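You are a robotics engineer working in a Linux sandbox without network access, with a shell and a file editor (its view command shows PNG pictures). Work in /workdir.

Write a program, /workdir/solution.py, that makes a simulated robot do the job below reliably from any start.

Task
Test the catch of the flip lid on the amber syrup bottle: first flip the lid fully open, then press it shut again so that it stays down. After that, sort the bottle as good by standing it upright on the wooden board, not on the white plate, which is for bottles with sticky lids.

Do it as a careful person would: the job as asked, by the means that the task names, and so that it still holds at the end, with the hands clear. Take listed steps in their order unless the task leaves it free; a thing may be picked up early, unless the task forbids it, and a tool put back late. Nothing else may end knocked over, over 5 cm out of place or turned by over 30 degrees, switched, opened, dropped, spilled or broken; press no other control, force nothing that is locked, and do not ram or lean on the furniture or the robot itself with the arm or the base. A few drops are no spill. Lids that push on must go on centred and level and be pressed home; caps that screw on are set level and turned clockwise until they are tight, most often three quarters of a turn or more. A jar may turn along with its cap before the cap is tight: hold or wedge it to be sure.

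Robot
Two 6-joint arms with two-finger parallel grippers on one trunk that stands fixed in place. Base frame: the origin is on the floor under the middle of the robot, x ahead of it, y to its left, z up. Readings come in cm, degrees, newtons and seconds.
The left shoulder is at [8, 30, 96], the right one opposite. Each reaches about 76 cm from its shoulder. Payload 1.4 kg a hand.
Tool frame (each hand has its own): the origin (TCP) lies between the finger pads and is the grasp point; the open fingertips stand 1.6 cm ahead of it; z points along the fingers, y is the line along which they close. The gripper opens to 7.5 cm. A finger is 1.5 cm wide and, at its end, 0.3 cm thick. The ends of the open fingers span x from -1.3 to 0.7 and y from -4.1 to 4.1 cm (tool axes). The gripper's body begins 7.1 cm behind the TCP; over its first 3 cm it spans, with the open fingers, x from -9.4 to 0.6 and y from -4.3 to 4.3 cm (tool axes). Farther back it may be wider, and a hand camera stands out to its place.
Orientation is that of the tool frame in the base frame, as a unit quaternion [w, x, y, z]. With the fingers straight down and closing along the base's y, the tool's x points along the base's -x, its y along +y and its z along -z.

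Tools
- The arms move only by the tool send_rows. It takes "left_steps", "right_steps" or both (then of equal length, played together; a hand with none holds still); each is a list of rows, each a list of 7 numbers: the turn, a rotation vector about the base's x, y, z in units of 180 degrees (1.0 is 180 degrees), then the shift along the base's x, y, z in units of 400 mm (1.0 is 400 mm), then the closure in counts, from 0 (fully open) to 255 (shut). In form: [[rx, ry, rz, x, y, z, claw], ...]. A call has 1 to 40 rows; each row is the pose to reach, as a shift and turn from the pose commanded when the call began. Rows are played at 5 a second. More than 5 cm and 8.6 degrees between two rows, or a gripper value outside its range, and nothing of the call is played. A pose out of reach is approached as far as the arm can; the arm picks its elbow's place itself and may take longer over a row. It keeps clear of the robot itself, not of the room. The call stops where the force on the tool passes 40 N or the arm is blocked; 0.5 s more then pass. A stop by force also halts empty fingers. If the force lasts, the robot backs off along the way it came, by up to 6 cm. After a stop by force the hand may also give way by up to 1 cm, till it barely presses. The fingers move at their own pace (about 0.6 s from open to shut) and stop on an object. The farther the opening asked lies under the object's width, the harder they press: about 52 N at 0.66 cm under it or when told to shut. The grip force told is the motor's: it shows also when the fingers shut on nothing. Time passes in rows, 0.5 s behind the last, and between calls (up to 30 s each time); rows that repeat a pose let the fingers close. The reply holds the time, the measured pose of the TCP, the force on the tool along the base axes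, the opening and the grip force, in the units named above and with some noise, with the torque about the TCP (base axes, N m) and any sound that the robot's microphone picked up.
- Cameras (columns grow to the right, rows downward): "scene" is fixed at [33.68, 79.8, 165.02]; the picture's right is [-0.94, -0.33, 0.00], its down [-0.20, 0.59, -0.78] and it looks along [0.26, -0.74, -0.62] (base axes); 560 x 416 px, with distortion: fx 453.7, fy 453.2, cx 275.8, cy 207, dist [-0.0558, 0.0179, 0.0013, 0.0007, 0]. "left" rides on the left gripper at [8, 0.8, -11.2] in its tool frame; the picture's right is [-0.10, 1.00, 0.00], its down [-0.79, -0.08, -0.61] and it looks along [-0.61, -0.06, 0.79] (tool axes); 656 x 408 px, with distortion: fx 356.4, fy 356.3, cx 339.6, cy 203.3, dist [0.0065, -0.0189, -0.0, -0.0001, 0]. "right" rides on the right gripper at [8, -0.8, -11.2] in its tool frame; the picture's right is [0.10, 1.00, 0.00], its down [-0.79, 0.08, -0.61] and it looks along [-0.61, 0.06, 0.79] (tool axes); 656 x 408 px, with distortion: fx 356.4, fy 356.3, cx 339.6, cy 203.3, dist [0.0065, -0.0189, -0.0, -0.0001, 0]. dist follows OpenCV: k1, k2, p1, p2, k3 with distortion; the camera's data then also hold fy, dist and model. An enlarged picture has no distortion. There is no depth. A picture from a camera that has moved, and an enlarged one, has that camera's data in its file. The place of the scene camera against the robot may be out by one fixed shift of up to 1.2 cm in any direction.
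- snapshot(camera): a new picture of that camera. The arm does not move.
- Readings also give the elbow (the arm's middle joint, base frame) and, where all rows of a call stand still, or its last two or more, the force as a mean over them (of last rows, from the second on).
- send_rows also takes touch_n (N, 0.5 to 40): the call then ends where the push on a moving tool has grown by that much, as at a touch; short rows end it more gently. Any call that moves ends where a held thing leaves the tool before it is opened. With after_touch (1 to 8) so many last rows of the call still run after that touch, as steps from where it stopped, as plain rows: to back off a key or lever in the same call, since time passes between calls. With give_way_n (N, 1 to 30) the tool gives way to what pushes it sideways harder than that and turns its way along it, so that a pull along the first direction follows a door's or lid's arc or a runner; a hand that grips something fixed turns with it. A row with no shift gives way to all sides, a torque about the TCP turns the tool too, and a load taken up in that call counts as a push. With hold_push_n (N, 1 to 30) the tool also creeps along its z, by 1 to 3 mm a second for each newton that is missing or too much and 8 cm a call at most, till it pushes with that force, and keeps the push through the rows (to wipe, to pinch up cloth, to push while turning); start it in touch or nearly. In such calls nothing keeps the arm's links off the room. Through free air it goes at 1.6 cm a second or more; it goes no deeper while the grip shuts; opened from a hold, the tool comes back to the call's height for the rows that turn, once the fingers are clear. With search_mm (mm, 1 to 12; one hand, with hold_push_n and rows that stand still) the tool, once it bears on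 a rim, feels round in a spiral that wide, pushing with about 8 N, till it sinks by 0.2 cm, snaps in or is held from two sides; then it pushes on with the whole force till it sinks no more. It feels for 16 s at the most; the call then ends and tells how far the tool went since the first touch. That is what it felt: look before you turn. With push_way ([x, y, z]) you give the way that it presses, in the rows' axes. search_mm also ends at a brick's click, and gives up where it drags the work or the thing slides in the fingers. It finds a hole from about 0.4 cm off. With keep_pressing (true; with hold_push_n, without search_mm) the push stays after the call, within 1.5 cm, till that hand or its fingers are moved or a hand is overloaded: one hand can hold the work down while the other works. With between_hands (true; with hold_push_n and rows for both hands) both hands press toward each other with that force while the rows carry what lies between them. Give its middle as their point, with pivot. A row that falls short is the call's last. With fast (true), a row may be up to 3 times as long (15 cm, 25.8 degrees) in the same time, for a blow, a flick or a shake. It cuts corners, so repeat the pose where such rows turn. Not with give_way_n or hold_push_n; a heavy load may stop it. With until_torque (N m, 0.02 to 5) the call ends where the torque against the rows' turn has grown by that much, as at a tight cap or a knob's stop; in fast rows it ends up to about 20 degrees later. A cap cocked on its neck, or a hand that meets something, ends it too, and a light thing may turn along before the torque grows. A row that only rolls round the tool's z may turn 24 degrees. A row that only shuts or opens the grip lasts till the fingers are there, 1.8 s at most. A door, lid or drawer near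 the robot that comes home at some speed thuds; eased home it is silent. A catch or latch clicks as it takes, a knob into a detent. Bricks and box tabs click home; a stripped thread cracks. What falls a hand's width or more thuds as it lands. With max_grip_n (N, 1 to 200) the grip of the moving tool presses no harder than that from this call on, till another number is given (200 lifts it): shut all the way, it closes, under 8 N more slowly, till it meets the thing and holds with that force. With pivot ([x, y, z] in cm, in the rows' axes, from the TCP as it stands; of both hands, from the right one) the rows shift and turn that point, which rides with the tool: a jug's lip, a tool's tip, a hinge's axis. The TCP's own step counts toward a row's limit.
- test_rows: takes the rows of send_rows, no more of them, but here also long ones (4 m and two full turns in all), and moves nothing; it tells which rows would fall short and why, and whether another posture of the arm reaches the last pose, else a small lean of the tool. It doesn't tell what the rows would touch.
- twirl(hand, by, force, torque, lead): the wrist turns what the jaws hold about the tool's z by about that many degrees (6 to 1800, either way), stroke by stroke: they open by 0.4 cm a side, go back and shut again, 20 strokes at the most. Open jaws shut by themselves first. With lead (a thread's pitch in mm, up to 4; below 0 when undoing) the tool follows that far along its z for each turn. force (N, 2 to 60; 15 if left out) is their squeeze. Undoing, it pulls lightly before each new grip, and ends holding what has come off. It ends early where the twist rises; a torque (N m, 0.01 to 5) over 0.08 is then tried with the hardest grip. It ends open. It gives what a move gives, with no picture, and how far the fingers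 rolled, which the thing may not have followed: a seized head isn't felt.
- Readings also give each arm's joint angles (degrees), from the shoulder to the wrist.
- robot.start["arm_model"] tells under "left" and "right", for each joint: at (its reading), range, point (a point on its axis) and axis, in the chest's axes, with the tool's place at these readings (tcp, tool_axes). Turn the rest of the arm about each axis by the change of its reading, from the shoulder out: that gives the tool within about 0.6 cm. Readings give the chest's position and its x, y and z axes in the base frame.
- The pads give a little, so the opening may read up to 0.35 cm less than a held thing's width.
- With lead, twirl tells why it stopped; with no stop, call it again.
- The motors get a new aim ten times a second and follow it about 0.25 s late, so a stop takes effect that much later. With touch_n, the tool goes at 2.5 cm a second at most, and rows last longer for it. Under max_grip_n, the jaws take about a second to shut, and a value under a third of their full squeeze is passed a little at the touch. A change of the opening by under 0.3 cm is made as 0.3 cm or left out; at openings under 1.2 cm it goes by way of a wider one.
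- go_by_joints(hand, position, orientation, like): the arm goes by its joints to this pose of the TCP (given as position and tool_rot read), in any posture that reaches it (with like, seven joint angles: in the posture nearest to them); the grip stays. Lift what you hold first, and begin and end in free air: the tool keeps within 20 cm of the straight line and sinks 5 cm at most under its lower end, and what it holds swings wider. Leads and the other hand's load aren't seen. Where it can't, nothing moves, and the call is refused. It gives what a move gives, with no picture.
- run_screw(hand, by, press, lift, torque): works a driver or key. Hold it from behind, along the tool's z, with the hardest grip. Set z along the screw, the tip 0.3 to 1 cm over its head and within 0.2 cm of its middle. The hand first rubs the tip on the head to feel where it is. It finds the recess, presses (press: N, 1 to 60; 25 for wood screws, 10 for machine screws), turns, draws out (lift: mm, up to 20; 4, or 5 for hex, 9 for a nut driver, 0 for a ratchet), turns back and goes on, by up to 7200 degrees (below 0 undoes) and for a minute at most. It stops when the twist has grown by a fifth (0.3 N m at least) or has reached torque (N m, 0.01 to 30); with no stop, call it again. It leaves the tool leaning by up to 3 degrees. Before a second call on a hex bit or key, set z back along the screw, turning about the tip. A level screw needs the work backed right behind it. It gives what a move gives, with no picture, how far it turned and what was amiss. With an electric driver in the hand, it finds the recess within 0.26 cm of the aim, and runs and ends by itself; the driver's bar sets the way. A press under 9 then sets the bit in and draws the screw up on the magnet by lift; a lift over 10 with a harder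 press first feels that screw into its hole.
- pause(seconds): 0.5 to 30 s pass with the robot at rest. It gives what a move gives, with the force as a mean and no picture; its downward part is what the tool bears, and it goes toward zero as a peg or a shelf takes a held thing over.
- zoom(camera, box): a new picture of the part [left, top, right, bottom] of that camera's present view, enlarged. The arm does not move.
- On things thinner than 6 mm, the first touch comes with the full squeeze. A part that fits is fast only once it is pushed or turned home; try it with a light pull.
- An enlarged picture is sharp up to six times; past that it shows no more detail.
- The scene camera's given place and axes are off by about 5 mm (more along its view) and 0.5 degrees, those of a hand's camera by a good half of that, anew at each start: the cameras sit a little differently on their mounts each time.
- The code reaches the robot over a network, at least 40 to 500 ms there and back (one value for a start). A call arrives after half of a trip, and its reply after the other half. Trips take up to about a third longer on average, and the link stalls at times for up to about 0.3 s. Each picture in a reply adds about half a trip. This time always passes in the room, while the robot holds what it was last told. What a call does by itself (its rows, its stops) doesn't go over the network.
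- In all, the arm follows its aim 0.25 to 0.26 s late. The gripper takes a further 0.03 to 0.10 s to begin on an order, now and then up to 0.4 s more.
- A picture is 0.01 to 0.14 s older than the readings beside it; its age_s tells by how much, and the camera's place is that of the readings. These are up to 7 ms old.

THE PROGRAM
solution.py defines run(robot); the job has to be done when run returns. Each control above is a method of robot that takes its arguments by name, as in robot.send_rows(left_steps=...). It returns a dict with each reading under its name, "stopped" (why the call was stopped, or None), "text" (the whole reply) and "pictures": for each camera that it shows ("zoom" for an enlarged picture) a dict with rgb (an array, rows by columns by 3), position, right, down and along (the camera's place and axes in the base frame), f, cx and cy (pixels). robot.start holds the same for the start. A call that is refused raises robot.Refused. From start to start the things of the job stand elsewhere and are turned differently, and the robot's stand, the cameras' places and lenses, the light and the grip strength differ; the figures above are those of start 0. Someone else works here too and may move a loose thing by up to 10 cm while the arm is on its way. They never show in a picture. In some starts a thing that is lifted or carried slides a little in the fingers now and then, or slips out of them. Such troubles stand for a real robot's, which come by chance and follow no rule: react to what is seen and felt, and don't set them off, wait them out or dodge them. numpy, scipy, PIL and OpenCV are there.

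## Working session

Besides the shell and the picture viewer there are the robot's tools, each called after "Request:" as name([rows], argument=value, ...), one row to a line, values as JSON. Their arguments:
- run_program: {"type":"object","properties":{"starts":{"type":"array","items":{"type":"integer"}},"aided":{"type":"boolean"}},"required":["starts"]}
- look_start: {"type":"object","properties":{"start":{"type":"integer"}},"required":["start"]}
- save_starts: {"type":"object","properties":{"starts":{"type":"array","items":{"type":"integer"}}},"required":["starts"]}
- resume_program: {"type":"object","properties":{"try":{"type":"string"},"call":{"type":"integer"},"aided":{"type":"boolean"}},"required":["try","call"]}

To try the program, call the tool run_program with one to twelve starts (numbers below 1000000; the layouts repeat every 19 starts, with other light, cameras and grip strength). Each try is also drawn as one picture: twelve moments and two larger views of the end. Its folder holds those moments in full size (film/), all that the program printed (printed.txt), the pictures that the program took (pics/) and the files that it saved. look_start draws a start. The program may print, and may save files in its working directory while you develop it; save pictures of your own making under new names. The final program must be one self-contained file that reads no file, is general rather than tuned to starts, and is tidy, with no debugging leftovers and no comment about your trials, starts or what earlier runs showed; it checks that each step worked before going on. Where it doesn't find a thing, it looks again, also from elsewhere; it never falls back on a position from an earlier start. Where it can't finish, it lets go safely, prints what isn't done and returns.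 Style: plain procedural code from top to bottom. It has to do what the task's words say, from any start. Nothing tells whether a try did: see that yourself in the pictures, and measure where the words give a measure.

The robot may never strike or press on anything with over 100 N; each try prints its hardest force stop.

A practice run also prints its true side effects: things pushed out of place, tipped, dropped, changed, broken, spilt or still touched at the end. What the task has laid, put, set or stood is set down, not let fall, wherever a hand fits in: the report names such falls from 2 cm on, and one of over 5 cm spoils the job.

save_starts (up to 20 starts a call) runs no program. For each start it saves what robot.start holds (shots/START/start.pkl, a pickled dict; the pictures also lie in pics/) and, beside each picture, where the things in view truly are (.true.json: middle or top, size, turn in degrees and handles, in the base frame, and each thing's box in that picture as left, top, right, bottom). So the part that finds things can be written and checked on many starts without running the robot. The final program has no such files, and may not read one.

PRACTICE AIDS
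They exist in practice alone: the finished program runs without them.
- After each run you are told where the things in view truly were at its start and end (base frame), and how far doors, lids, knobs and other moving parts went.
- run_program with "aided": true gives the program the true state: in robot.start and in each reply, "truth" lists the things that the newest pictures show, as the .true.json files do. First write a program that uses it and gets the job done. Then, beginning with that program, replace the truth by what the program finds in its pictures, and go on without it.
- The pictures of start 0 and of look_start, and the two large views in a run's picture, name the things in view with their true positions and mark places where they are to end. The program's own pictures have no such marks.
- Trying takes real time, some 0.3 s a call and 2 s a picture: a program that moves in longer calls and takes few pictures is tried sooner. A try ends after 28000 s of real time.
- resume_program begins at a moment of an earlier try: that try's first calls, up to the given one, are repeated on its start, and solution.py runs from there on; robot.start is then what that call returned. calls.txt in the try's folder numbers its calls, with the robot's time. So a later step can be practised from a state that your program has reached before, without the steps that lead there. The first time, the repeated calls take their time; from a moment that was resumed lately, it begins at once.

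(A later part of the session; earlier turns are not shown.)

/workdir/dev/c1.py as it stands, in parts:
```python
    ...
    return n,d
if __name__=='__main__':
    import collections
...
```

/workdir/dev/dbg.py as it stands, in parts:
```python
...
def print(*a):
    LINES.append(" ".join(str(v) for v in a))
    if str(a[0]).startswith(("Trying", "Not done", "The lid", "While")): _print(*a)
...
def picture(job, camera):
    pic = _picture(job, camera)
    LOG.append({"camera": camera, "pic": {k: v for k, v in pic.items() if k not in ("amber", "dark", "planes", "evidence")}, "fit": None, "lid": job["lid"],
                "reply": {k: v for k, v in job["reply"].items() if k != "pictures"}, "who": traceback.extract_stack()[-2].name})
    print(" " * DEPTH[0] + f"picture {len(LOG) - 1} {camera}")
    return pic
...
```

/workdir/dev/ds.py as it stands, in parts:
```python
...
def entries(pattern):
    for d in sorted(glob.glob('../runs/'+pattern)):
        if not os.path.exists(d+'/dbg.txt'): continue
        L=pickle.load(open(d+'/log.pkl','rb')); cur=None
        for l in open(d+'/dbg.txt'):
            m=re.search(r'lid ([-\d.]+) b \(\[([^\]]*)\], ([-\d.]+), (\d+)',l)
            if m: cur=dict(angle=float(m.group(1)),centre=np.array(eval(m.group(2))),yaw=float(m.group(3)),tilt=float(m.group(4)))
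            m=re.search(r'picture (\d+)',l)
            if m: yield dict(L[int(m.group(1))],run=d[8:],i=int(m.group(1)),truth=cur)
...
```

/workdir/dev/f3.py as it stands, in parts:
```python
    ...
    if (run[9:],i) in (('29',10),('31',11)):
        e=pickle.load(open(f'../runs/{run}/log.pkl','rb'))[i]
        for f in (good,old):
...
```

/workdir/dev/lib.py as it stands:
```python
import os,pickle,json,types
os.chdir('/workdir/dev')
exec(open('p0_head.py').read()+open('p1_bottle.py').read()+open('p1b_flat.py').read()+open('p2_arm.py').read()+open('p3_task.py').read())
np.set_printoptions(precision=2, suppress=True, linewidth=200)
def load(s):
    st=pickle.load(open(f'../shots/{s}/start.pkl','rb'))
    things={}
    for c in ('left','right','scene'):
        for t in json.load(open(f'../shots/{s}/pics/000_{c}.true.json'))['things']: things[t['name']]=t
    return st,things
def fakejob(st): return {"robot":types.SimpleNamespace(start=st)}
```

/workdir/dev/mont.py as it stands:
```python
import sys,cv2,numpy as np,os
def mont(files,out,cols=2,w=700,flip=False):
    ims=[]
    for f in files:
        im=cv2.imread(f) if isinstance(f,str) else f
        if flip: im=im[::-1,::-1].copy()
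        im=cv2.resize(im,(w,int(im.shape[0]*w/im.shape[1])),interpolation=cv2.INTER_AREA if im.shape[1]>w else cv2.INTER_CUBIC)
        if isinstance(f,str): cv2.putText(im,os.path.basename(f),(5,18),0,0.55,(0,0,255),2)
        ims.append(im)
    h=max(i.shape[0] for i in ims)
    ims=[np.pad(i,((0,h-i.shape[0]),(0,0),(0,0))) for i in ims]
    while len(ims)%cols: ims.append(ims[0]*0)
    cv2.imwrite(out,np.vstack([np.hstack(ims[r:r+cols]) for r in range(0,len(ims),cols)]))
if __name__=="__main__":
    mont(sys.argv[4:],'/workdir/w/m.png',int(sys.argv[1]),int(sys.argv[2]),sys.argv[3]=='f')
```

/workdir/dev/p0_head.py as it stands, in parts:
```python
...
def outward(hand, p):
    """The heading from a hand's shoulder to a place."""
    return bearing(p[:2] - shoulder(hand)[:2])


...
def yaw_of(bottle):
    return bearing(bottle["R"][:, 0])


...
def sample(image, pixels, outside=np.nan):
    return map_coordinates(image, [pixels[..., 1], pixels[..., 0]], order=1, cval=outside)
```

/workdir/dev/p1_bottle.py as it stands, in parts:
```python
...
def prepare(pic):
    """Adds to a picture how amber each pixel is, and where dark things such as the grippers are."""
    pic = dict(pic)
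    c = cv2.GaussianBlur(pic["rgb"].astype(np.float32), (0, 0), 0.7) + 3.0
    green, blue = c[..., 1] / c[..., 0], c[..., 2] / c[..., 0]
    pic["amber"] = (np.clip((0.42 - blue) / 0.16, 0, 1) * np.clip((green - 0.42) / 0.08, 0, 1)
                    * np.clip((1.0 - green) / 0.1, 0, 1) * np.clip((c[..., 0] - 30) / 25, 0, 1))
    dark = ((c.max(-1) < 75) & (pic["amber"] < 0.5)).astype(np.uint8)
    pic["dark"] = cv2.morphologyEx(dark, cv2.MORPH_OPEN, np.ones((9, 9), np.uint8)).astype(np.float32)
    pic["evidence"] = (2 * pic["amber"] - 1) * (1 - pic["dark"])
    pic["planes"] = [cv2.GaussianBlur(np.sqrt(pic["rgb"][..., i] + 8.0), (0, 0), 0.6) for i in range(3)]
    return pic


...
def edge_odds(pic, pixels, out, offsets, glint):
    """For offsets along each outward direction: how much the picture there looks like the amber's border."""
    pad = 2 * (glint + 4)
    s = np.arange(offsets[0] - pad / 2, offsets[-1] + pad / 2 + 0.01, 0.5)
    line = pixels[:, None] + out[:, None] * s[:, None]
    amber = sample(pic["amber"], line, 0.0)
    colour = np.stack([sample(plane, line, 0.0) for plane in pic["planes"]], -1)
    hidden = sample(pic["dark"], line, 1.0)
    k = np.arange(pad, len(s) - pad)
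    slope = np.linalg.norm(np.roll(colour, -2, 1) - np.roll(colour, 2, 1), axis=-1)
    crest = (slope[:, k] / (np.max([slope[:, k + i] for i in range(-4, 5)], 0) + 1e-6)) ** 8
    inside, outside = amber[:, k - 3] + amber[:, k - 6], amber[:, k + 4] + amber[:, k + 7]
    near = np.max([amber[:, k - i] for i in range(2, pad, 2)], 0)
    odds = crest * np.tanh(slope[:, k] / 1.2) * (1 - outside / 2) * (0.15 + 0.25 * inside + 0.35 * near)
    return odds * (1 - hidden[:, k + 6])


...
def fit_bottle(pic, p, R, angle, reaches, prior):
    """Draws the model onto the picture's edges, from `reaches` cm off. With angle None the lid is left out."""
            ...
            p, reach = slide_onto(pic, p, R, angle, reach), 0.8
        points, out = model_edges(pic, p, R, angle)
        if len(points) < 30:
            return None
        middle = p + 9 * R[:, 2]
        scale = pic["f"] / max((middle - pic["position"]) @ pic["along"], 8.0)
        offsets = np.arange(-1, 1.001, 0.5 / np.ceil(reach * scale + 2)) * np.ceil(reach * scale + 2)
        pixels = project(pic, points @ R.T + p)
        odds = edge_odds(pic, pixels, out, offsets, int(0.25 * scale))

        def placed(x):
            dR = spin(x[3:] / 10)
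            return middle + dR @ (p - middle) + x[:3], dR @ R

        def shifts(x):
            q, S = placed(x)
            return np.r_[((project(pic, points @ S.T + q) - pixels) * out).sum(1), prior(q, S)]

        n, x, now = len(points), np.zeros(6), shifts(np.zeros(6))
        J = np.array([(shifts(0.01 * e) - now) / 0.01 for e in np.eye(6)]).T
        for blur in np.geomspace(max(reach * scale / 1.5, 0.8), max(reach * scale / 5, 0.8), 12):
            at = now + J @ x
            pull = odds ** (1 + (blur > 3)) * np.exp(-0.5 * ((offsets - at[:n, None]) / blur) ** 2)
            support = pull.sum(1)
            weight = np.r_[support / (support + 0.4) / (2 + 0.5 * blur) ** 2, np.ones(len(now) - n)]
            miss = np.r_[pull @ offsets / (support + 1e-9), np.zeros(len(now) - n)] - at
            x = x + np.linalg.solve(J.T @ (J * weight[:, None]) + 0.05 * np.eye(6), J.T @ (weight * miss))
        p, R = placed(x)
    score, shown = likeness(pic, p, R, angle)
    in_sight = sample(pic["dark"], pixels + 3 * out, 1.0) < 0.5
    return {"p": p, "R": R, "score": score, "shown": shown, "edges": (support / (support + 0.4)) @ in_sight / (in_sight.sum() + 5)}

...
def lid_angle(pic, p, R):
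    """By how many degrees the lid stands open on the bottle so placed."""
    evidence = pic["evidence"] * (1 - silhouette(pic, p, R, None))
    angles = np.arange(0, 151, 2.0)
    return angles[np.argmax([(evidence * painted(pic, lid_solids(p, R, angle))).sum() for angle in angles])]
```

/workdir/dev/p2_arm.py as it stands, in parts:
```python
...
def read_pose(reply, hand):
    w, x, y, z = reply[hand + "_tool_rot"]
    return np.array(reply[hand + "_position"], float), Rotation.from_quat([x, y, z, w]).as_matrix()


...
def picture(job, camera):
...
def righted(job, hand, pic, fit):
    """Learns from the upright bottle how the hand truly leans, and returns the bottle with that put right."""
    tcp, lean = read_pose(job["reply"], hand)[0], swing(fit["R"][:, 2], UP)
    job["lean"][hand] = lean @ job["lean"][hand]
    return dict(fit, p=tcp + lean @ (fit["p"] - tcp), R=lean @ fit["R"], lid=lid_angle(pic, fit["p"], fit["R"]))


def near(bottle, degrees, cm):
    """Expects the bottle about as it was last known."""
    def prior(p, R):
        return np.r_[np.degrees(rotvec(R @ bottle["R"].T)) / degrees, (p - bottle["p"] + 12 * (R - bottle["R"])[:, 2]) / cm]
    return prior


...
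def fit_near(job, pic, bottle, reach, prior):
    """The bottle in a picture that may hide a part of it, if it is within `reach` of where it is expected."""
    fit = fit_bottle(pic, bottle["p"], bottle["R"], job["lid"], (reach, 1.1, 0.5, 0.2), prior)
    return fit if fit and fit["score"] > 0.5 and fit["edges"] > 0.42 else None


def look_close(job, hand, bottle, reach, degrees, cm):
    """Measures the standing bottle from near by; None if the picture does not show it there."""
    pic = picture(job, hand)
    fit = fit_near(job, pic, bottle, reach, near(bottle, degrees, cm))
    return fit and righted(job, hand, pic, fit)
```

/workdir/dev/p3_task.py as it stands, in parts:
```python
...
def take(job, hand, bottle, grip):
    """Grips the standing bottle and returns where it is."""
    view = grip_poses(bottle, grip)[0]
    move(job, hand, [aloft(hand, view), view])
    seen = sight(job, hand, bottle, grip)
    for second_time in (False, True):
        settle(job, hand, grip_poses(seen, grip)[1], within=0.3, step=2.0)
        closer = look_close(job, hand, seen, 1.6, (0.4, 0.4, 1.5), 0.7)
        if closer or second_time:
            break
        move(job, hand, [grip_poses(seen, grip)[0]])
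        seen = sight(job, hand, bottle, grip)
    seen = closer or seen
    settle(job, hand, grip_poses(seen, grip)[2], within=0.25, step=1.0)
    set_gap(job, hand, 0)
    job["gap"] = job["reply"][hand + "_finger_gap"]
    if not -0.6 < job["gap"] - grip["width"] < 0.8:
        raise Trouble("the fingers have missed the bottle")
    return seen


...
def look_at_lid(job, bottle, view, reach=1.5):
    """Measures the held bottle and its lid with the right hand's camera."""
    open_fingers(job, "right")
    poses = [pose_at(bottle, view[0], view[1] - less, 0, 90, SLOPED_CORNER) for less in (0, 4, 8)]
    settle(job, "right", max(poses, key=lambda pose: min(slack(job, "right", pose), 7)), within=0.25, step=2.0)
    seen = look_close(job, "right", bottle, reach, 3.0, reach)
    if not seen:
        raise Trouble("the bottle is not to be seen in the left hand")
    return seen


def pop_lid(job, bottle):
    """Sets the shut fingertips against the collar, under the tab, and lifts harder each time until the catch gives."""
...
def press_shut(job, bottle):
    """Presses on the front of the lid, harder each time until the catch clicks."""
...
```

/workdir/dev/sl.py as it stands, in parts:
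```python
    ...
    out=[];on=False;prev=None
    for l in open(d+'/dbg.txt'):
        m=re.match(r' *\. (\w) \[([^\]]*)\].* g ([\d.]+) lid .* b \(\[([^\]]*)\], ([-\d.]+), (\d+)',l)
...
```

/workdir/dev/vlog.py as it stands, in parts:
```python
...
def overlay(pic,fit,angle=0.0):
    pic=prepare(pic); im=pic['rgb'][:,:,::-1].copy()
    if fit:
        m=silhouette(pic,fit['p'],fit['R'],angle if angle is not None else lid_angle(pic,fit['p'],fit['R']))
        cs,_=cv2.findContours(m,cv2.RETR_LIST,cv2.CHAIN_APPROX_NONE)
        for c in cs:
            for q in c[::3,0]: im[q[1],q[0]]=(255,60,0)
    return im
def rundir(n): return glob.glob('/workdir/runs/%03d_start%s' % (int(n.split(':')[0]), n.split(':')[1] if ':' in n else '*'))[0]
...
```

View /workdir/w/m.png

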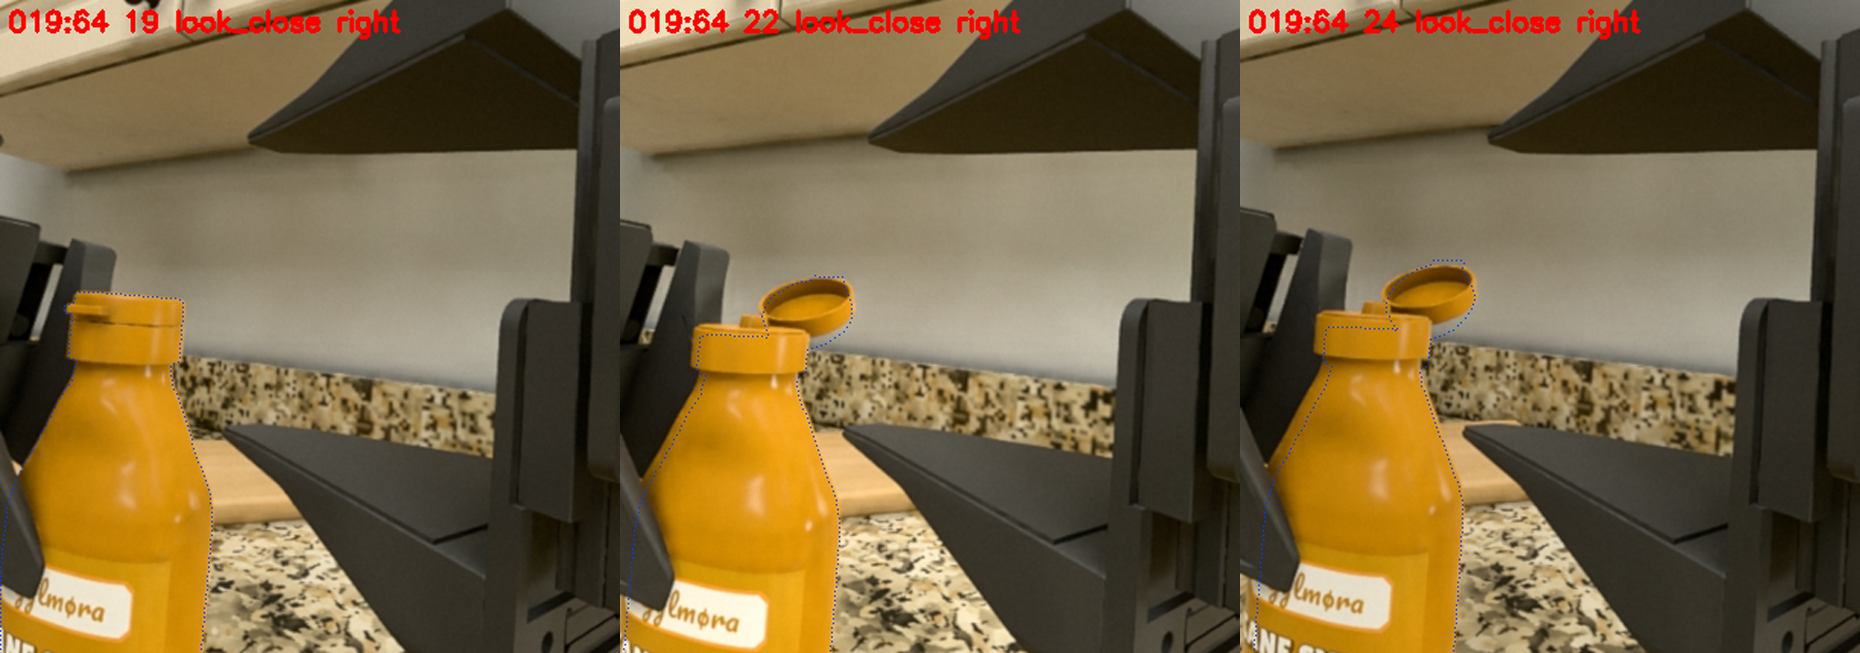

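```bash
cd /workdir/dev; cat > f6.py <<'E'
from lib import *
import glob,sys,re
from multiprocessing import Pool
def do(d):
    out=[]
    L=pickle.load(open(d+'/log.pkl','rb'))
    txt=open(d+'/dbg.txt').read()
    for i,e in enumerate(L):
        if e['who']!='look_close' or 'guess' not in e: continue
        pic=prepare(e['pic']); p,R=e['guess']; b={'p':p,'R':R}
        tp,tR=read_pose(e['reply'],e['camera'])
        rolled=abs(tR[2,1])>0.5
        rel=R.T@(tp-p)
        kind=('far' if rel[1]<-8 else 'beside' if rel[0]>4.5 else 'front') if rolled else ('cap' if rel[2]>13 else 'body')
        reach=4 if kind=='far' else 1.5 if rolled else 1.6
        prior=near(b,3.0,reach) if rolled else near(b,(0.4,0.4,1.5),0.7)
        f=fit_bottle(pic,p,R,e['lid'],(reach,1.1,0.5,0.2),prior)
        m=re.findall(r'lid ([-\d.]+) b ',txt[:txt.index(f'picture {i} ')])
        out.append((d[-11:],i,kind,float(m[-1]) if m else None,f,f and lid_angle(pic,f['p'],f['R']),e['lid']))
    return out
if __name__=='__main__':
    with Pool() as p: R=sum(p.map(do,sorted(glob.glob('../runs/01[5689]_*'))),[])
    pickle.dump(R,open(f'../w/f6_{sys.argv[1]}.pkl','wb'))
E
time OMP_NUM_THREADS=1 python3 f6.py old
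python3 - <<'E'
s=open('p1_bottle.py').read()
s=s.replace('''    """For offsets along each outward direction: how much the picture there looks like the amber's border."""''','''    """For offsets along each outward direction: how much it looks like the amber's border, and how dark it is beyond."""''')
s=s.replace('''    return odds * (1 - hidden[:, k + 6])
''','''    return odds, hidden[:, k + 6]
''')
s=s.replace('''        odds = edge_odds(pic, pixels, out, offsets, int(0.25 * scale))''','''        odds, dark = edge_odds(pic, pixels, out, offsets, int(0.25 * scale))''')
s=s.replace('''            pull = odds ** (1 + (blur > 3)) * np.exp(-0.5 * ((offsets - at[:n, None]) / blur) ** 2)
''','''            # A dark thing may stand in front of the bottle, so a border with it can only push the outline outward.
            off = offsets - at[:n, None]
            pull = (odds * (1 - dark * (off < -1))) ** (1 + (blur > 3)) * np.exp(-0.5 * (off / blur) ** 2)
''')
open('p1_bottle.py','w').write(s)
E
time OMP_NUM_THREADS=1 python3 f6.py new
cat > f7.py <<'E'
import pickle,sys,numpy as np
np.set_printoptions(precision=2,suppress=True,linewidth=200)
A,B=(pickle.load(open(f'../w/f6_{n}.pkl','rb')) for n in sys.argv[1:3])
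for kind in ('body','cap','far','front','beside'):
    P=[(a,b) for a,b in zip(A,B) if a[2]==kind and a[4] and b[4]]
    d=np.array([np.linalg.norm(a[4]['p']+16*a[4]['R'][:,2]-b[4]['p']-16*b[4]['R'][:,2]) for a,b in P])
    print(kind,len(P),'top diff',np.percentile(d,[50,90,100]),'edges',[np.percentile([x[k][4]['edges'] for x in P],[0,5,50]) for k in (0,1)],'score',[np.percentile([x[k][4]['score'] for x in P],[0,5,50]) for k in (0,1)])
    for (a,b),x in zip(P,d):
        if x>0.35: print('   ',a[0],a[1],'d %.2f'%x,'edges %.2f %.2f score %.2f %.2f'%(a[4]['edges'],b[4]['edges'],a[4]['score'],b[4]['score']),a[3],a[5],b[5])
for k,X in enumerate((A,B)): print(sorted(int(x[5]) for x in X if x[2]=='beside' and x[5] and x[5]>60))
E
python3 f7.py old new
```

```text
body 150 top diff [0.   0.   0.73] edges [array([0.12, 0.43, 0.6 ]), array([0.13, 0.43, 0.6 ])] score [array([-0.61,  0.67,  0.74]), array([-0.61,  0.66,  0.74])]
    015_start47 2 d 0.73 edges 0.29 0.37 score 0.69 0.64 -0.0 48.0 48.0
cap 62 top diff [0.   0.05 0.17] edges [array([0.47, 0.53, 0.62]), array([0.47, 0.53, 0.62])] score [array([0.59, 0.63, 0.75]), array([0.59, 0.63, 0.75])]
far 52 top diff [0.01 0.04 0.9 ] edges [array([0.62, 0.63, 0.67]), array([0.63, 0.63, 0.67])] score [array([0.73, 0.77, 0.83]), array([0.73, 0.77, 0.83])]
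    019_start64 31 d 0.90 edges 0.63 0.65 score 0.79 0.79 150.0 142.0 150.0
front 103 top diff [0.03 0.2  0.46] edges [array([0.59, 0.61, 0.65]), array([0.59, 0.61, 0.66])] score [array([0.75, 0.77, 0.83]), array([0.75, 0.77, 0.83])]
    015_start31 23 d 0.41 edges 0.68 0.67 score 0.80 0.78 136.4 128.0 136.0
    015_start31 25 d 0.42 edges 0.64 0.64 score 0.81 0.80 150.0 142.0 148.0
    018_start55 22 d 0.46 edges 0.68 0.66 score 0.81 0.79 None 88.0 102.0
    018_start56 13 d 0.41 edges 0.67 0.67 score 0.88 0.88 None 70.0 78.0
beside 153 top diff [0.13 0.24 1.2 ] edges [array([0.47, 0.59, 0.68]), array([0.58, 0.65, 0.69])] score [array([0.84, 0.87, 0.91]), array([0.84, 0.87, 0.91])]
    015_start31 24 d 0.59 edges 0.55 0.65 score 0.88 0.89 150.0 138.0 148.0
    018_start59 12 d 0.53 edges 0.60 0.67 score 0.93 0.93 None 0.0 0.0
    019_start62 22 d 0.73 edges 0.63 0.58 score 0.91 0.90 150.0 148.0 150.0
    019_start64 22 d 0.76 edges 0.56 0.69 score 0.87 0.89 150.0 138.0 150.0
    019_start64 24 d 1.20 edges 0.47 0.66 score 0.86 0.90 150.0 130.0 148.0
    019_start64 26 d 0.85 edges 0.55 0.67 score 0.87 0.89 150.0 136.0 150.0
[80, 130, 136, 138, 138, 142, 144, 144, 144, 144, 146, 146, 146, 146, 146, 146, 146, 146, 146, 146, 146, 146, 146, 146, 146, 146, 146, 146, 146, 146, 146, 146, 146, 148, 148, 148, 148, 148, 148, 148, 148, 148, 148, 148, 148, 148, 148, 148, 148, 148, 148, 148, 148, 148, 148, 148]
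[86, 148, 148, 148, 148, 148, 148, 148, 148, 148, 148, 148, 148, 148, 148, 148, 148, 148, 148, 148, 148, 148, 148, 148, 148, 148, 148, 148, 148, 148, 148, 148, 148, 148, 148, 148, 148, 150, 150, 150, 150, 150, 150, 150, 150, 150, 150, 150, 150, 150, 150, 150, 150, 150, 150, 150]
real	0m51.953s
user	1m36.162s
sys	0m3.031s

real	0m56.726s
user	1m44.338s
sys	0m2.367s
```

```bash
cd /workdir/dev; cat > v7.py <<'E'
from vlog import *
ims=[]
for spec in sys.argv[3:]:
    run,i=spec.split('/'); i=int(i)
    e=pickle.load(open(rundir(run)+'/log.pkl','rb'))[i]
    for n in sys.argv[1:3]:
        r=[x for x in pickle.load(open(f'../w/f6_{n}.pkl','rb')) if rundir(run).endswith(x[0]) and x[1]==i][0]
        pic=e['pic']; im=overlay(pic,r[4],e['lid']); print(n,r[4]['p'],yaw_of(r[4]),e['guess'][0])
        k=int(np.argmax([-pic['down'][2],pic['right'][2],pic['down'][2],-pic['right'][2]]))
        im=np.ascontiguousarray(np.rot90(im,k)); ims.append(np.ascontiguousarray(im[220:]))
mont(ims,'../w/m.png',4,440)
E
python3 v7.py old new 019:62/22 018:59/12; grep -B3 "stands elsewhere" ../runs/019_start53/dbg.txt ../runs/019_start58/dbg.txt | cut -c20-220; grep "plan_shift " ../runs/019_start53/dbg.txt | cut -c1-150;  grep "< survey" ../runs/019_start53/dbg.txt | cut -c1-150
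```

```text
old [45.6  -6.85 89.18] -75.55843220123823 [45.84 -5.82 90.05]
new [45.39 -7.07 89.52] -74.45322514635626 [45.84 -5.82 90.05]
old [46.21 -5.71 89.78] -78.88998969689759 [45.8  -5.41 90.73]
new [46.39 -5.58 89.96] -77.88135884104969 [45.8  -5.41 90.73]
/dbg.txt- > look t=15.2
/dbg.txt-  picture 2 left
/dbg.txt- < look [52.26 -9.08 90.72] yaw 81 up [0. 0.] score 0.84 shown 0.93 edges 0.56 lid 0.00 lean [ 3.94 -5.85  0.  ]
/dbg.txt:Trying again: the bottle stands elsewhere now

/dbg.txt- > look t=31.9
/dbg.txt-  picture 5 left
/dbg.txt- < look [51.81 -8.99 89.74] yaw 88 up [0. 0.] score 0.85 shown 1.00 edges 0.67 lid 0.00 lean [ 4.66 -0.56  0.  ]
/dbg.txt:Trying again: the bottle stands elsewhere now

/dbg.txt- > look t=165.7
/dbg.txt-  picture 23 left
/dbg.txt- < look [45.97 -8.27 89.97] yaw -96 up [0. 0.] score 0.86 shown 1.00 edges 0.69 lid 0.00 lean [ 3.99 -0.1   0.  ]
/dbg.txt:Trying again: the bottle stands elsewhere now
> plan_shift t=6.4
< plan_shift left {'heading': 270, 'pitch': 6, 'height': 15.8, 'short': 0.0, 'width': 3.7} [ 46. -12.  89.] yaw -4 up [0. 0.]  
> plan_shift t=23.0
< plan_shift left {'heading': 284, 'pitch': 6, 'height': 15.8, 'short': 0.0, 'width': 3.7} [ 46. -12.  89.] yaw -14 up [0. 0.]  
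> plan_shift t=39.1
< plan_shift left {'heading': 270, 'pitch': 6, 'height': 15.8, 'short': 0.0, 'width': 3.7} [ 46. -12.  89.] yaw -4 up [0. 0.]  
> plan_shift t=91.3
< plan_shift left {'heading': 0, 'pitch': 18, 'height': 9.0, 'short': 0.5, 'width': 4.5} [ 46.  -12.5  89. ] yaw -85 up [0. 0.]  
< survey [51.2  -8.54 89.  ] yaw 84 up [0. 0.]  board [51.5 15.5] 120 0.91 plate [ 48.  -33.5] 0 0.90 edge 25.0
< survey [51.2  -8.54 89.  ] yaw 84 up [0. 0.]  board [51.5 15.5] 120 0.91 plate [ 48.  -33.5] 0 0.90 edge 25.0
< survey [51.17 -8.6  89.  ] yaw 84 up [0. 0.]  board [51.5 15.5] 120 0.91 plate [ 48.  -33.5] 0 0.90 edge 25.0
< survey [ 45.81 -12.04  89.  ] yaw -7 up [0. 0.]  board [51.5 15. ] 120 0.92 plate [ 48.  -33.5] 0 0.90 edge 25.0
< survey [ 45.7  -12.11  89.  ] yaw -86 up [0. 0.]  board [51.5 15.5] 120 0.94 plate [ 48.  -33.5] 0 0.90 edge 25.0
< survey [ 45.74 -12.45  89.  ] yaw -87 up [0. 0.]  board [52.  14.5] 120 0.94 plate [ 48.  -33.5] 0 0.90 edge 25.0
```

View /workdir/w/m.png

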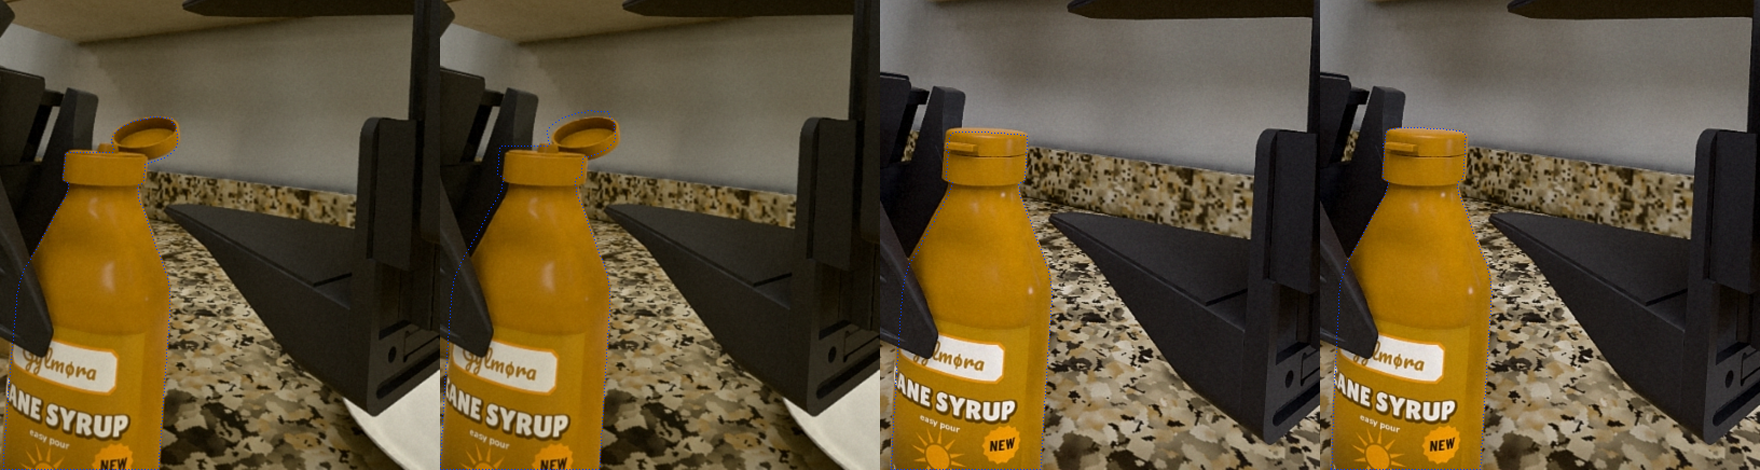

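```bash
cd /workdir/dev; cp p1_bottle.py ../w/p1_oneway.py
sed -i 's/(odds \* (1 - dark \* (off < -1)))/(odds * (1 - 0 * dark * (off < -1)))/' p1_bottle.py; OMP_NUM_THREADS=1 python3 f6.py two; python3 f7.py old two
cp ../w/p1_oneway.py p1_bottle.py; sed -i 's/(odds \* (1 - dark \* (off < -1)))/(odds * (1 - 0.6 * dark * (off < -1)))/' p1_bottle.py; OMP_NUM_THREADS=1 python3 f6.py half; python3 f7.py two half
```

```text
body 150 top diff [0.   0.   3.53] edges [array([0.12, 0.43, 0.6 ]), array([0.13, 0.43, 0.6 ])] score [array([-0.61,  0.67,  0.74]), array([-0.61,  0.67,  0.74])]
    015_start47 2 d 3.53 edges 0.29 0.38 score 0.69 0.68 -0.0 48.0 48.0
    015_start47 15 d 0.90 edges 0.23 0.33 score 0.50 0.53 -0.0 36.0 16.0
cap 62 top diff [0.01 1.09 2.46] edges [array([0.47, 0.53, 0.62]), array([0.39, 0.47, 0.6 ])] score [array([0.59, 0.63, 0.75]), array([0.59, 0.64, 0.75])]
    015_start14 25 d 0.56 edges 0.59 0.54 score 0.63 0.63 -0.0 0.0 0.0
    015_start24 7 d 0.61 edges 0.58 0.55 score 0.69 0.69 -0.0 0.0 0.0
    015_start36 24 d 0.54 edges 0.68 0.64 score 0.81 0.81 -0.0 0.0 0.0
    015_start41 2 d 0.63 edges 0.64 0.56 score 0.60 0.60 -0.0 124.0 124.0
    /015_start7 18 d 0.38 edges 0.62 0.57 score 0.78 0.79 -0.0 0.0 0.0
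    /015_start7 36 d 2.46 edges 0.58 0.39 score 0.66 0.69 -0.0 122.0 0.0
    /015_start7 41 d 0.65 edges 0.64 0.59 score 0.81 0.81 -0.0 0.0 0.0
    016_start14 14 d 1.17 edges 0.62 0.49 score 0.63 0.65 -0.0 0.0 0.0
    016_start36 13 d 0.67 edges 0.69 0.63 score 0.80 0.80 -0.0 0.0 0.0
    016_start49 17 d 1.24 edges 0.62 0.46 score 0.78 0.77 -0.0 4.0 4.0
    016_start52 11 d 0.83 edges 0.62 0.55 score 0.69 0.70 -0.0 2.0 2.0
    018_start60 2 d 1.12 edges 0.62 0.47 score 0.65 0.66 None 114.0 116.0
    018_start61 2 d 1.04 edges 0.61 0.53 score 0.82 0.84 None 0.0 0.0
    018_start63 2 d 0.82 edges 0.66 0.60 score 0.86 0.87 None 0.0 0.0
    018_start64 17 d 0.42 edges 0.62 0.60 score 0.83 0.84 None 0.0 0.0
    019_start55 15 d 1.10 edges 0.63 0.55 score 0.79 0.80 -0.0 0.0 0.0
    019_start58 32 d 0.48 edges 0.72 0.67 score 0.70 0.71 -0.0 0.0 0.0
    019_start60 2 d 1.13 edges 0.61 0.48 score 0.65 0.66 -0.0 120.0 116.0
    019_start61 2 d 1.45 edges 0.61 0.51 score 0.82 0.84 -0.0 0.0 0.0
    019_start63 2 d 0.90 edges 0.71 0.64 score 0.86 0.86 -0.0 0.0 0.0
far 52 top diff [0.01 0.03 0.46] edges [array([0.62, 0.63, 0.67]), array([0.61, 0.63, 0.67])] score [array([0.73, 0.77, 0.83]), array([0.73, 0.77, 0.83])]
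    019_start64 31 d 0.46 edges 0.63 0.61 score 0.79 0.79 150.0 142.0 146.0
front 103 top diff [0.03 0.09 0.32] edges [array([0.59, 0.61, 0.65]), array([0.6 , 0.61, 0.66])] score [array([0.75, 0.77, 0.83]), array([0.75, 0.77, 0.84])]
beside 153 top diff [0.12 0.24 1.2 ] edges [array([0.47, 0.59, 0.68]), array([0.61, 0.65, 0.7 ])] score [array([0.84, 0.87, 0.91]), array([0.84, 0.87, 0.91])]
    015_start31 24 d 0.57 edges 0.55 0.65 score 0.88 0.89 150.0 138.0 148.0
    018_start59 12 d 0.52 edges 0.60 0.67 score 0.93 0.93 None 0.0 0.0
    019_start64 22 d 0.76 edges 0.56 0.69 score 0.87 0.89 150.0 138.0 150.0
    019_start64 24 d 1.20 edges 0.47 0.66 score 0.86 0.90 150.0 130.0 148.0
    019_start64 26 d 0.85 edges 0.55 0.67 score 0.87 0.89 150.0 136.0 150.0
[80, 130, 136, 138, 138, 142, 144, 144, 144, 144, 146, 146, 146, 146, 146, 146, 146, 146, 146, 146, 146, 146, 146, 146, 146, 146, 146, 146, 146, 146, 146, 146, 146, 148, 148, 148, 148, 148, 148, 148, 148, 148, 148, 148, 148, 148, 148, 148, 148, 148, 148, 148, 148, 148, 148, 148]
[86, 148, 148, 148, 148, 148, 148, 148, 148, 148, 148, 148, 148, 148, 148, 148, 148, 148, 148, 148, 148, 148, 148, 148, 148, 148, 148, 148, 148, 148, 148, 148, 148, 148, 148, 148, 148, 148, 148, 148, 148, 148, 150, 150, 150, 150, 150, 150, 150, 150, 150, 150, 150, 150, 150, 150]
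body 150 top diff [0.   0.   3.74] edges [array([0.13, 0.43, 0.6 ]), array([0.13, 0.43, 0.6 ])] score [array([-0.61,  0.67,  0.74]), array([-0.61,  0.66,  0.74])]
    015_start47 2 d 3.74 edges 0.38 0.37 score 0.68 0.64 -0.0 48.0 50.0
    015_start47 15 d 0.91 edges 0.33 0.23 score 0.53 0.50 -0.0 16.0 36.0
    015_start47 18 d 0.42 edges 0.29 0.33 score 0.49 0.51 -0.0 20.0 0.0
cap 62 top diff [0.01 0.55 2.46] edges [array([0.39, 0.47, 0.6 ]), array([0.47, 0.52, 0.61])] score [array([0.59, 0.64, 0.75]), array([0.59, 0.64, 0.75])]
    015_start36 24 d 0.40 edges 0.64 0.67 score 0.81 0.81 -0.0 0.0 0.0
    015_start41 2 d 0.63 edges 0.56 0.64 score 0.60 0.60 -0.0 124.0 124.0
    /015_start7 36 d 2.46 edges 0.39 0.59 score 0.69 0.66 -0.0 0.0 122.0
    016_start36 13 d 0.64 edges 0.63 0.67 score 0.80 0.80 -0.0 0.0 0.0
    016_start49 17 d 1.21 edges 0.46 0.59 score 0.77 0.78 -0.0 4.0 4.0
    016_start52 11 d 0.48 edges 0.55 0.57 score 0.70 0.70 -0.0 2.0 2.0
    018_start60 2 d 0.70 edges 0.47 0.56 score 0.66 0.66 None 116.0 116.0
    018_start63 2 d 0.55 edges 0.60 0.64 score 0.87 0.86 None 0.0 0.0
    019_start58 32 d 0.48 edges 0.67 0.72 score 0.71 0.70 -0.0 0.0 0.0
    019_start60 2 d 0.71 edges 0.48 0.56 score 0.66 0.66 -0.0 116.0 120.0
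far 52 top diff [0.   0.01 0.38] edges [array([0.61, 0.63, 0.67]), array([0.63, 0.63, 0.67])] score [array([0.73, 0.77, 0.83]), array([0.73, 0.77, 0.83])]
    019_start64 31 d 0.38 edges 0.61 0.64 score 0.79 0.79 150.0 146.0 150.0
front 103 top diff [0.01 0.05 0.26] edges [array([0.6 , 0.61, 0.66]), array([0.59, 0.61, 0.65])] score [array([0.75, 0.77, 0.84]), array([0.75, 0.77, 0.83])]
beside 153 top diff [0.   0.01 0.06] edges [array([0.61, 0.65, 0.7 ]), array([0.62, 0.65, 0.7 ])] score [array([0.84, 0.87, 0.91]), array([0.84, 0.87, 0.91])]
[86, 148, 148, 148, 148, 148, 148, 148, 148, 148, 148, 148, 148, 148, 148, 148, 148, 148, 148, 148, 148, 148, 148, 148, 148, 148, 148, 148, 148, 148, 148, 148, 148, 148, 148, 148, 148, 148, 148, 148, 148, 148, 150, 150, 150, 150, 150, 150, 150, 150, 150, 150, 150, 150, 150, 150]
[86, 148, 148, 148, 148, 148, 148, 148, 148, 148, 148, 148, 148, 148, 148, 148, 148, 148, 148, 148, 148, 148, 148, 148, 148, 148, 148, 148, 148, 148, 148, 148, 148, 148, 148, 148, 148, 148, 148, 148, 148, 150, 150, 150, 150, 150, 150, 150, 150, 150, 150, 150, 150, 150, 150, 150]
```

```bash
cd /workdir/dev; cp old018/p1_bottle.py p1_bottle.py; python3 - <<'E'
s=open('p1_bottle.py').read()
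s=s.replace('''    pic["dark"] = cv2.morphologyEx(dark, cv2.MORPH_OPEN, np.ones((9, 9), np.uint8)).astype(np.float32)
''','''    pic["dark"] = pic["cover"] = cv2.morphologyEx(dark, cv2.MORPH_OPEN, np.ones((9, 9), np.uint8)).astype(np.float32)
''')
s=s.replace('''    """Adds to a picture how amber each pixel is, and where dark things such as the grippers are."""''','''    """Adds to a picture how amber each pixel is, and where dark things such as the grippers may cover the bottle."""''')
s=s.replace('''    hidden = sample(pic["dark"], line, 1.0)''','''    hidden = sample(pic["cover"], line, 1.0)''')
open('p1_bottle.py','w').write(s)
s=open('p2_arm.py').read()
old=s[s.index('def look_close('):]
new='''def look_close(job, hand, pic, bottle, reach, prior):
    """Measures the standing bottle in a picture from near by; None if it does not show there."""
    fit = fit_near(job, pic, bottle, reach, prior)
    return fit and righted(job, hand, pic, fit)
'''
s=s.replace(old,new)
open('p2_arm.py','w').write(s)
s=open('p3_task.py').read()
s=s.replace('''look_close(job, hand, seen, 1.6, (0.4, 0.4, 1.5), 0.7)''','''look_close(job, hand, picture(job, hand), seen, 1.6, near(seen, (0.4, 0.4, 1.5), 0.7))''')
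s=s.replace('''    seen = look_close(job, "right", bottle, reach, 3.0, reach)
''','''    pic = picture(job, "right")
    pic["cover"] = np.zeros_like(pic["dark"])  # from here the left gripper lies behind the bottle's outline
    seen = look_close(job, "right", pic, bottle, reach, near(bottle, 3.0, reach))
''')
open('p3_task.py','w').write(s)
s=open('dbg.py').read()
s=s.replace('("amber", "dark", "planes", "evidence")','("amber", "dark", "cover", "planes", "evidence")')
open('dbg.py','w').write(s)
s=open('f6.py').read()
s=s.replace("if e['who']!='look_close'","if e['who'] not in ('look_close','take','look_at_lid')").replace("        f=fit_bottle(","        if rolled: pic['cover']=0*pic['dark']\n        f=fit_bottle(")
open('f6.py','w').write(s)
E
OMP_NUM_THREADS=1 python3 f6.py fin; python3 f7.py old fin | cut -c1-170 | head -16; python3 - <<'E'
import pickle
A=pickle.load(open('/workdir/w/f6_fin.pkl','rb'))
for a in A:
    if a[2] in('body','cap') and (not a[4] or a[4]['edges']<0.5 or a[4]['score']<0.6): print(a[0],a[1],a[2],a[4] and (round(a[4]['score'],2),round(a[4]['edges'],2)))
E
```

```text
body 150 top diff [0. 0. 0.] edges [array([0.12, 0.43, 0.6 ]), array([0.12, 0.43, 0.6 ])] score [array([-0.61,  0.67,  0.74]), array([-0.61,  0.67,  0.74])]
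cap 62 top diff [0. 0. 0.] edges [array([0.47, 0.53, 0.62]), array([0.47, 0.53, 0.62])] score [array([0.59, 0.63, 0.75]), array([0.59, 0.63, 0.75])]
far 52 top diff [0.01 0.03 0.46] edges [array([0.62, 0.63, 0.67]), array([0.61, 0.63, 0.67])] score [array([0.73, 0.77, 0.83]), array([0.73, 0.77, 0.83])]
    019_start64 31 d 0.46 edges 0.63 0.61 score 0.79 0.79 150.0 142.0 146.0
front 103 top diff [0.02 0.09 0.42] edges [array([0.59, 0.61, 0.65]), array([0.59, 0.61, 0.66])] score [array([0.75, 0.77, 0.83]), array([0.75, 0.77, 0.83])]
    019_start56 14 d 0.42 edges 0.65 0.64 score 0.88 0.88 89.3 70.0 88.0
beside 153 top diff [0.13 0.24 1.2 ] edges [array([0.47, 0.59, 0.68]), array([0.59, 0.64, 0.69])] score [array([0.84, 0.87, 0.91]), array([0.83, 0.87, 0.91])]
    015_start31 24 d 0.58 edges 0.55 0.66 score 0.88 0.89 150.0 138.0 148.0
    018_start59 12 d 0.52 edges 0.60 0.67 score 0.93 0.93 None 0.0 0.0
    019_start64 22 d 0.74 edges 0.56 0.69 score 0.87 0.89 150.0 138.0 148.0
    019_start64 24 d 1.20 edges 0.47 0.65 score 0.86 0.89 150.0 130.0 148.0
    019_start64 26 d 0.83 edges 0.55 0.65 score 0.87 0.89 150.0 136.0 148.0
[80, 130, 136, 138, 138, 142, 144, 144, 144, 144, 146, 146, 146, 146, 146, 146, 146, 146, 146, 146, 146, 146, 146, 146, 146, 146, 146, 146, 146, 146, 146, 146, 146, 148, 
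[86, 148, 148, 148, 148, 148, 148, 148, 148, 148, 148, 148, 148, 148, 148, 148, 148, 148, 148, 148, 148, 148, 148, 148, 148, 148, 148, 148, 148, 148, 148, 148, 148, 148, 
015_start41 2 cap (np.float32(0.6), np.float64(0.64))
015_start47 2 body (np.float32(0.69), np.float64(0.29))
015_start47 15 body (np.float32(0.5), np.float64(0.23))
015_start47 18 body (np.float32(0.51), np.float64(0.31))
015_start47 27 body (np.float32(0.54), np.float64(0.32))
016_start49 22 body (np.float32(0.8), np.float64(0.48))
018_start55 8 body (np.float32(0.68), np.float64(0.49))
018_start58 8 cap (np.float32(0.75), np.float64(0.47))
018_start58 31 body (np.float32(0.67), np.float64(0.43))
018_start58 41 body (np.float32(0.68), np.float64(0.44))
019_start55 3 body (np.float32(-0.61), np.float64(0.12))
019_start56 8 body (np.float32(0.69), np.float64(0.39))
019_start58 37 body (np.float32(0.67), np.float64(0.4))
019_start58 39 body (np.float32(0.66), np.float64(0.43))
019_start58 49 body (np.float32(0.68), np.float64(0.43))
019_start64 2 cap (np.float32(0.59), np.float64(0.57))
```

```bash
cd /workdir/dev; cat > s2.py <<'E'
import sys,re,glob,numpy as np,collections
pts=[];foot=[]
for d in sorted(glob.glob('/workdir/runs/01[4569]_*')+glob.glob('/workdir/runs/02*')):
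    on=False
    for l in open(d+'/dbg.txt'):
        m=re.match(r' *\. (\w) \[([^\]]*)\].* g ([\d.]+) lid .* b \(\[([^\]]*)\], ([-\d.]+), (\d+)',l)
        if m:
            p=np.array(m.group(2).split(),float); b=np.array(eval(m.group(4))); g=float(m.group(3))
            if on and m.group(1)==hand and g0>4.2: pts.append((b[2]-p[2]-z0,g-g0))
            prev=(m.group(1),b[2]-p[2],g)
        m=re.match(r' *miss .*to board ([-\d.]+)',l)
        if m and on and abs(float(m.group(1)))<4.5 and b[2]>99: foot.append((round(b[2]-97.3-2.2,1),d[-11:]))
        if re.match(r' *> carry',l) and not on: on=True; hand,z0,g0=prev
        if re.match(r' *> (set_down|back_off)',l): on=False
pts=np.array(pts)
print(sorted({(round(-a,1),round(b,2)) for a,b in pts if a<-0.9 or b<-0.04}))
print(sorted(foot)[:14],len(foot))
pop=collections.Counter();press=collections.Counter()
for d in sorted(glob.glob('/workdir/runs/01[45689]_*')+glob.glob('/workdir/runs/02*')):
    t=open(d+'/dbg.txt').read()
    for blk in re.findall(r'> pop_lid.*\n((?: \. .*\n)+)',t): pop[blk.count(' . l')-2]+=1
    for blk in re.findall(r'> press_shut.*\n((?: \. .*\n)+)',t):
        lag=[float(x.split()[-1]) for x in re.findall(r'lag \[([^\]]*)\]',blk)]
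        press[sum(v<-1.3 for v in lag)-1]+=1
print('pop levels',sorted(pop.items()),'press levels',sorted(press.items()))
E
python3 s2.py
```

```text
[(np.float64(0.9), np.float64(-0.02)), (np.float64(1.0), np.float64(0.0)), (np.float64(1.1), np.float64(-0.03)), (np.float64(1.1), np.float64(-0.02)), (np.float64(1.1), np.float64(0.0)), (np.float64(1.2), np.float64(-0.03)), (np.float64(1.2), np.float64(0.0)), (np.float64(1.3), np.float64(-0.03)), (np.float64(1.3), np.float64(-0.02)), (np.float64(1.4), np.float64(0.0)), (np.float64(1.5), np.float64(0.0)), (np.float64(2.9), np.float64(-0.26)), (np.float64(3.2), np.float64(-0.34)), (np.float64(3.4), np.float64(-0.33)), (np.float64(3.8), np.float64(-0.68)), (np.float64(4.8), np.float64(-0.64)), (np.float64(4.8), np.float64(0.0)), (np.float64(5.2), np.float64(-0.51)), (np.float64(5.9), np.float64(-0.56)), (np.float64(6.0), np.float64(-0.66)), (np.float64(6.2), np.float64(-0.56)), (np.float64(6.3), np.float64(-0.56))]
[(np.float64(0.9), '016_start49'), (np.float64(1.2), '016_start49'), (np.float64(1.3), '019_start64'), (np.float64(1.4), '016_start14'), (np.float64(1.5), '016_start14'), (np.float64(1.5), '016_start34'), (np.float64(1.5), '016_start34'), (np.float64(1.6), '/016_start7'), (np.float64(1.6), '016_start49'), (np.float64(1.6), '016_start52'), (np.float64(1.6), '019_start53'), (np.float64(1.6), '019_start64'), (np.float64(1.7), '016_start36'), (np.float64(1.7), '016_start50')] 58
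pop levels [(0, 6), (1, 7), (2, 1), (3, 15), (4, 7), (5, 18), (6, 10), (7, 8)] press levels [(1, 8), (2, 8), (3, 14), (4, 12), (5, 8), (6, 7), (7, 1)]
```

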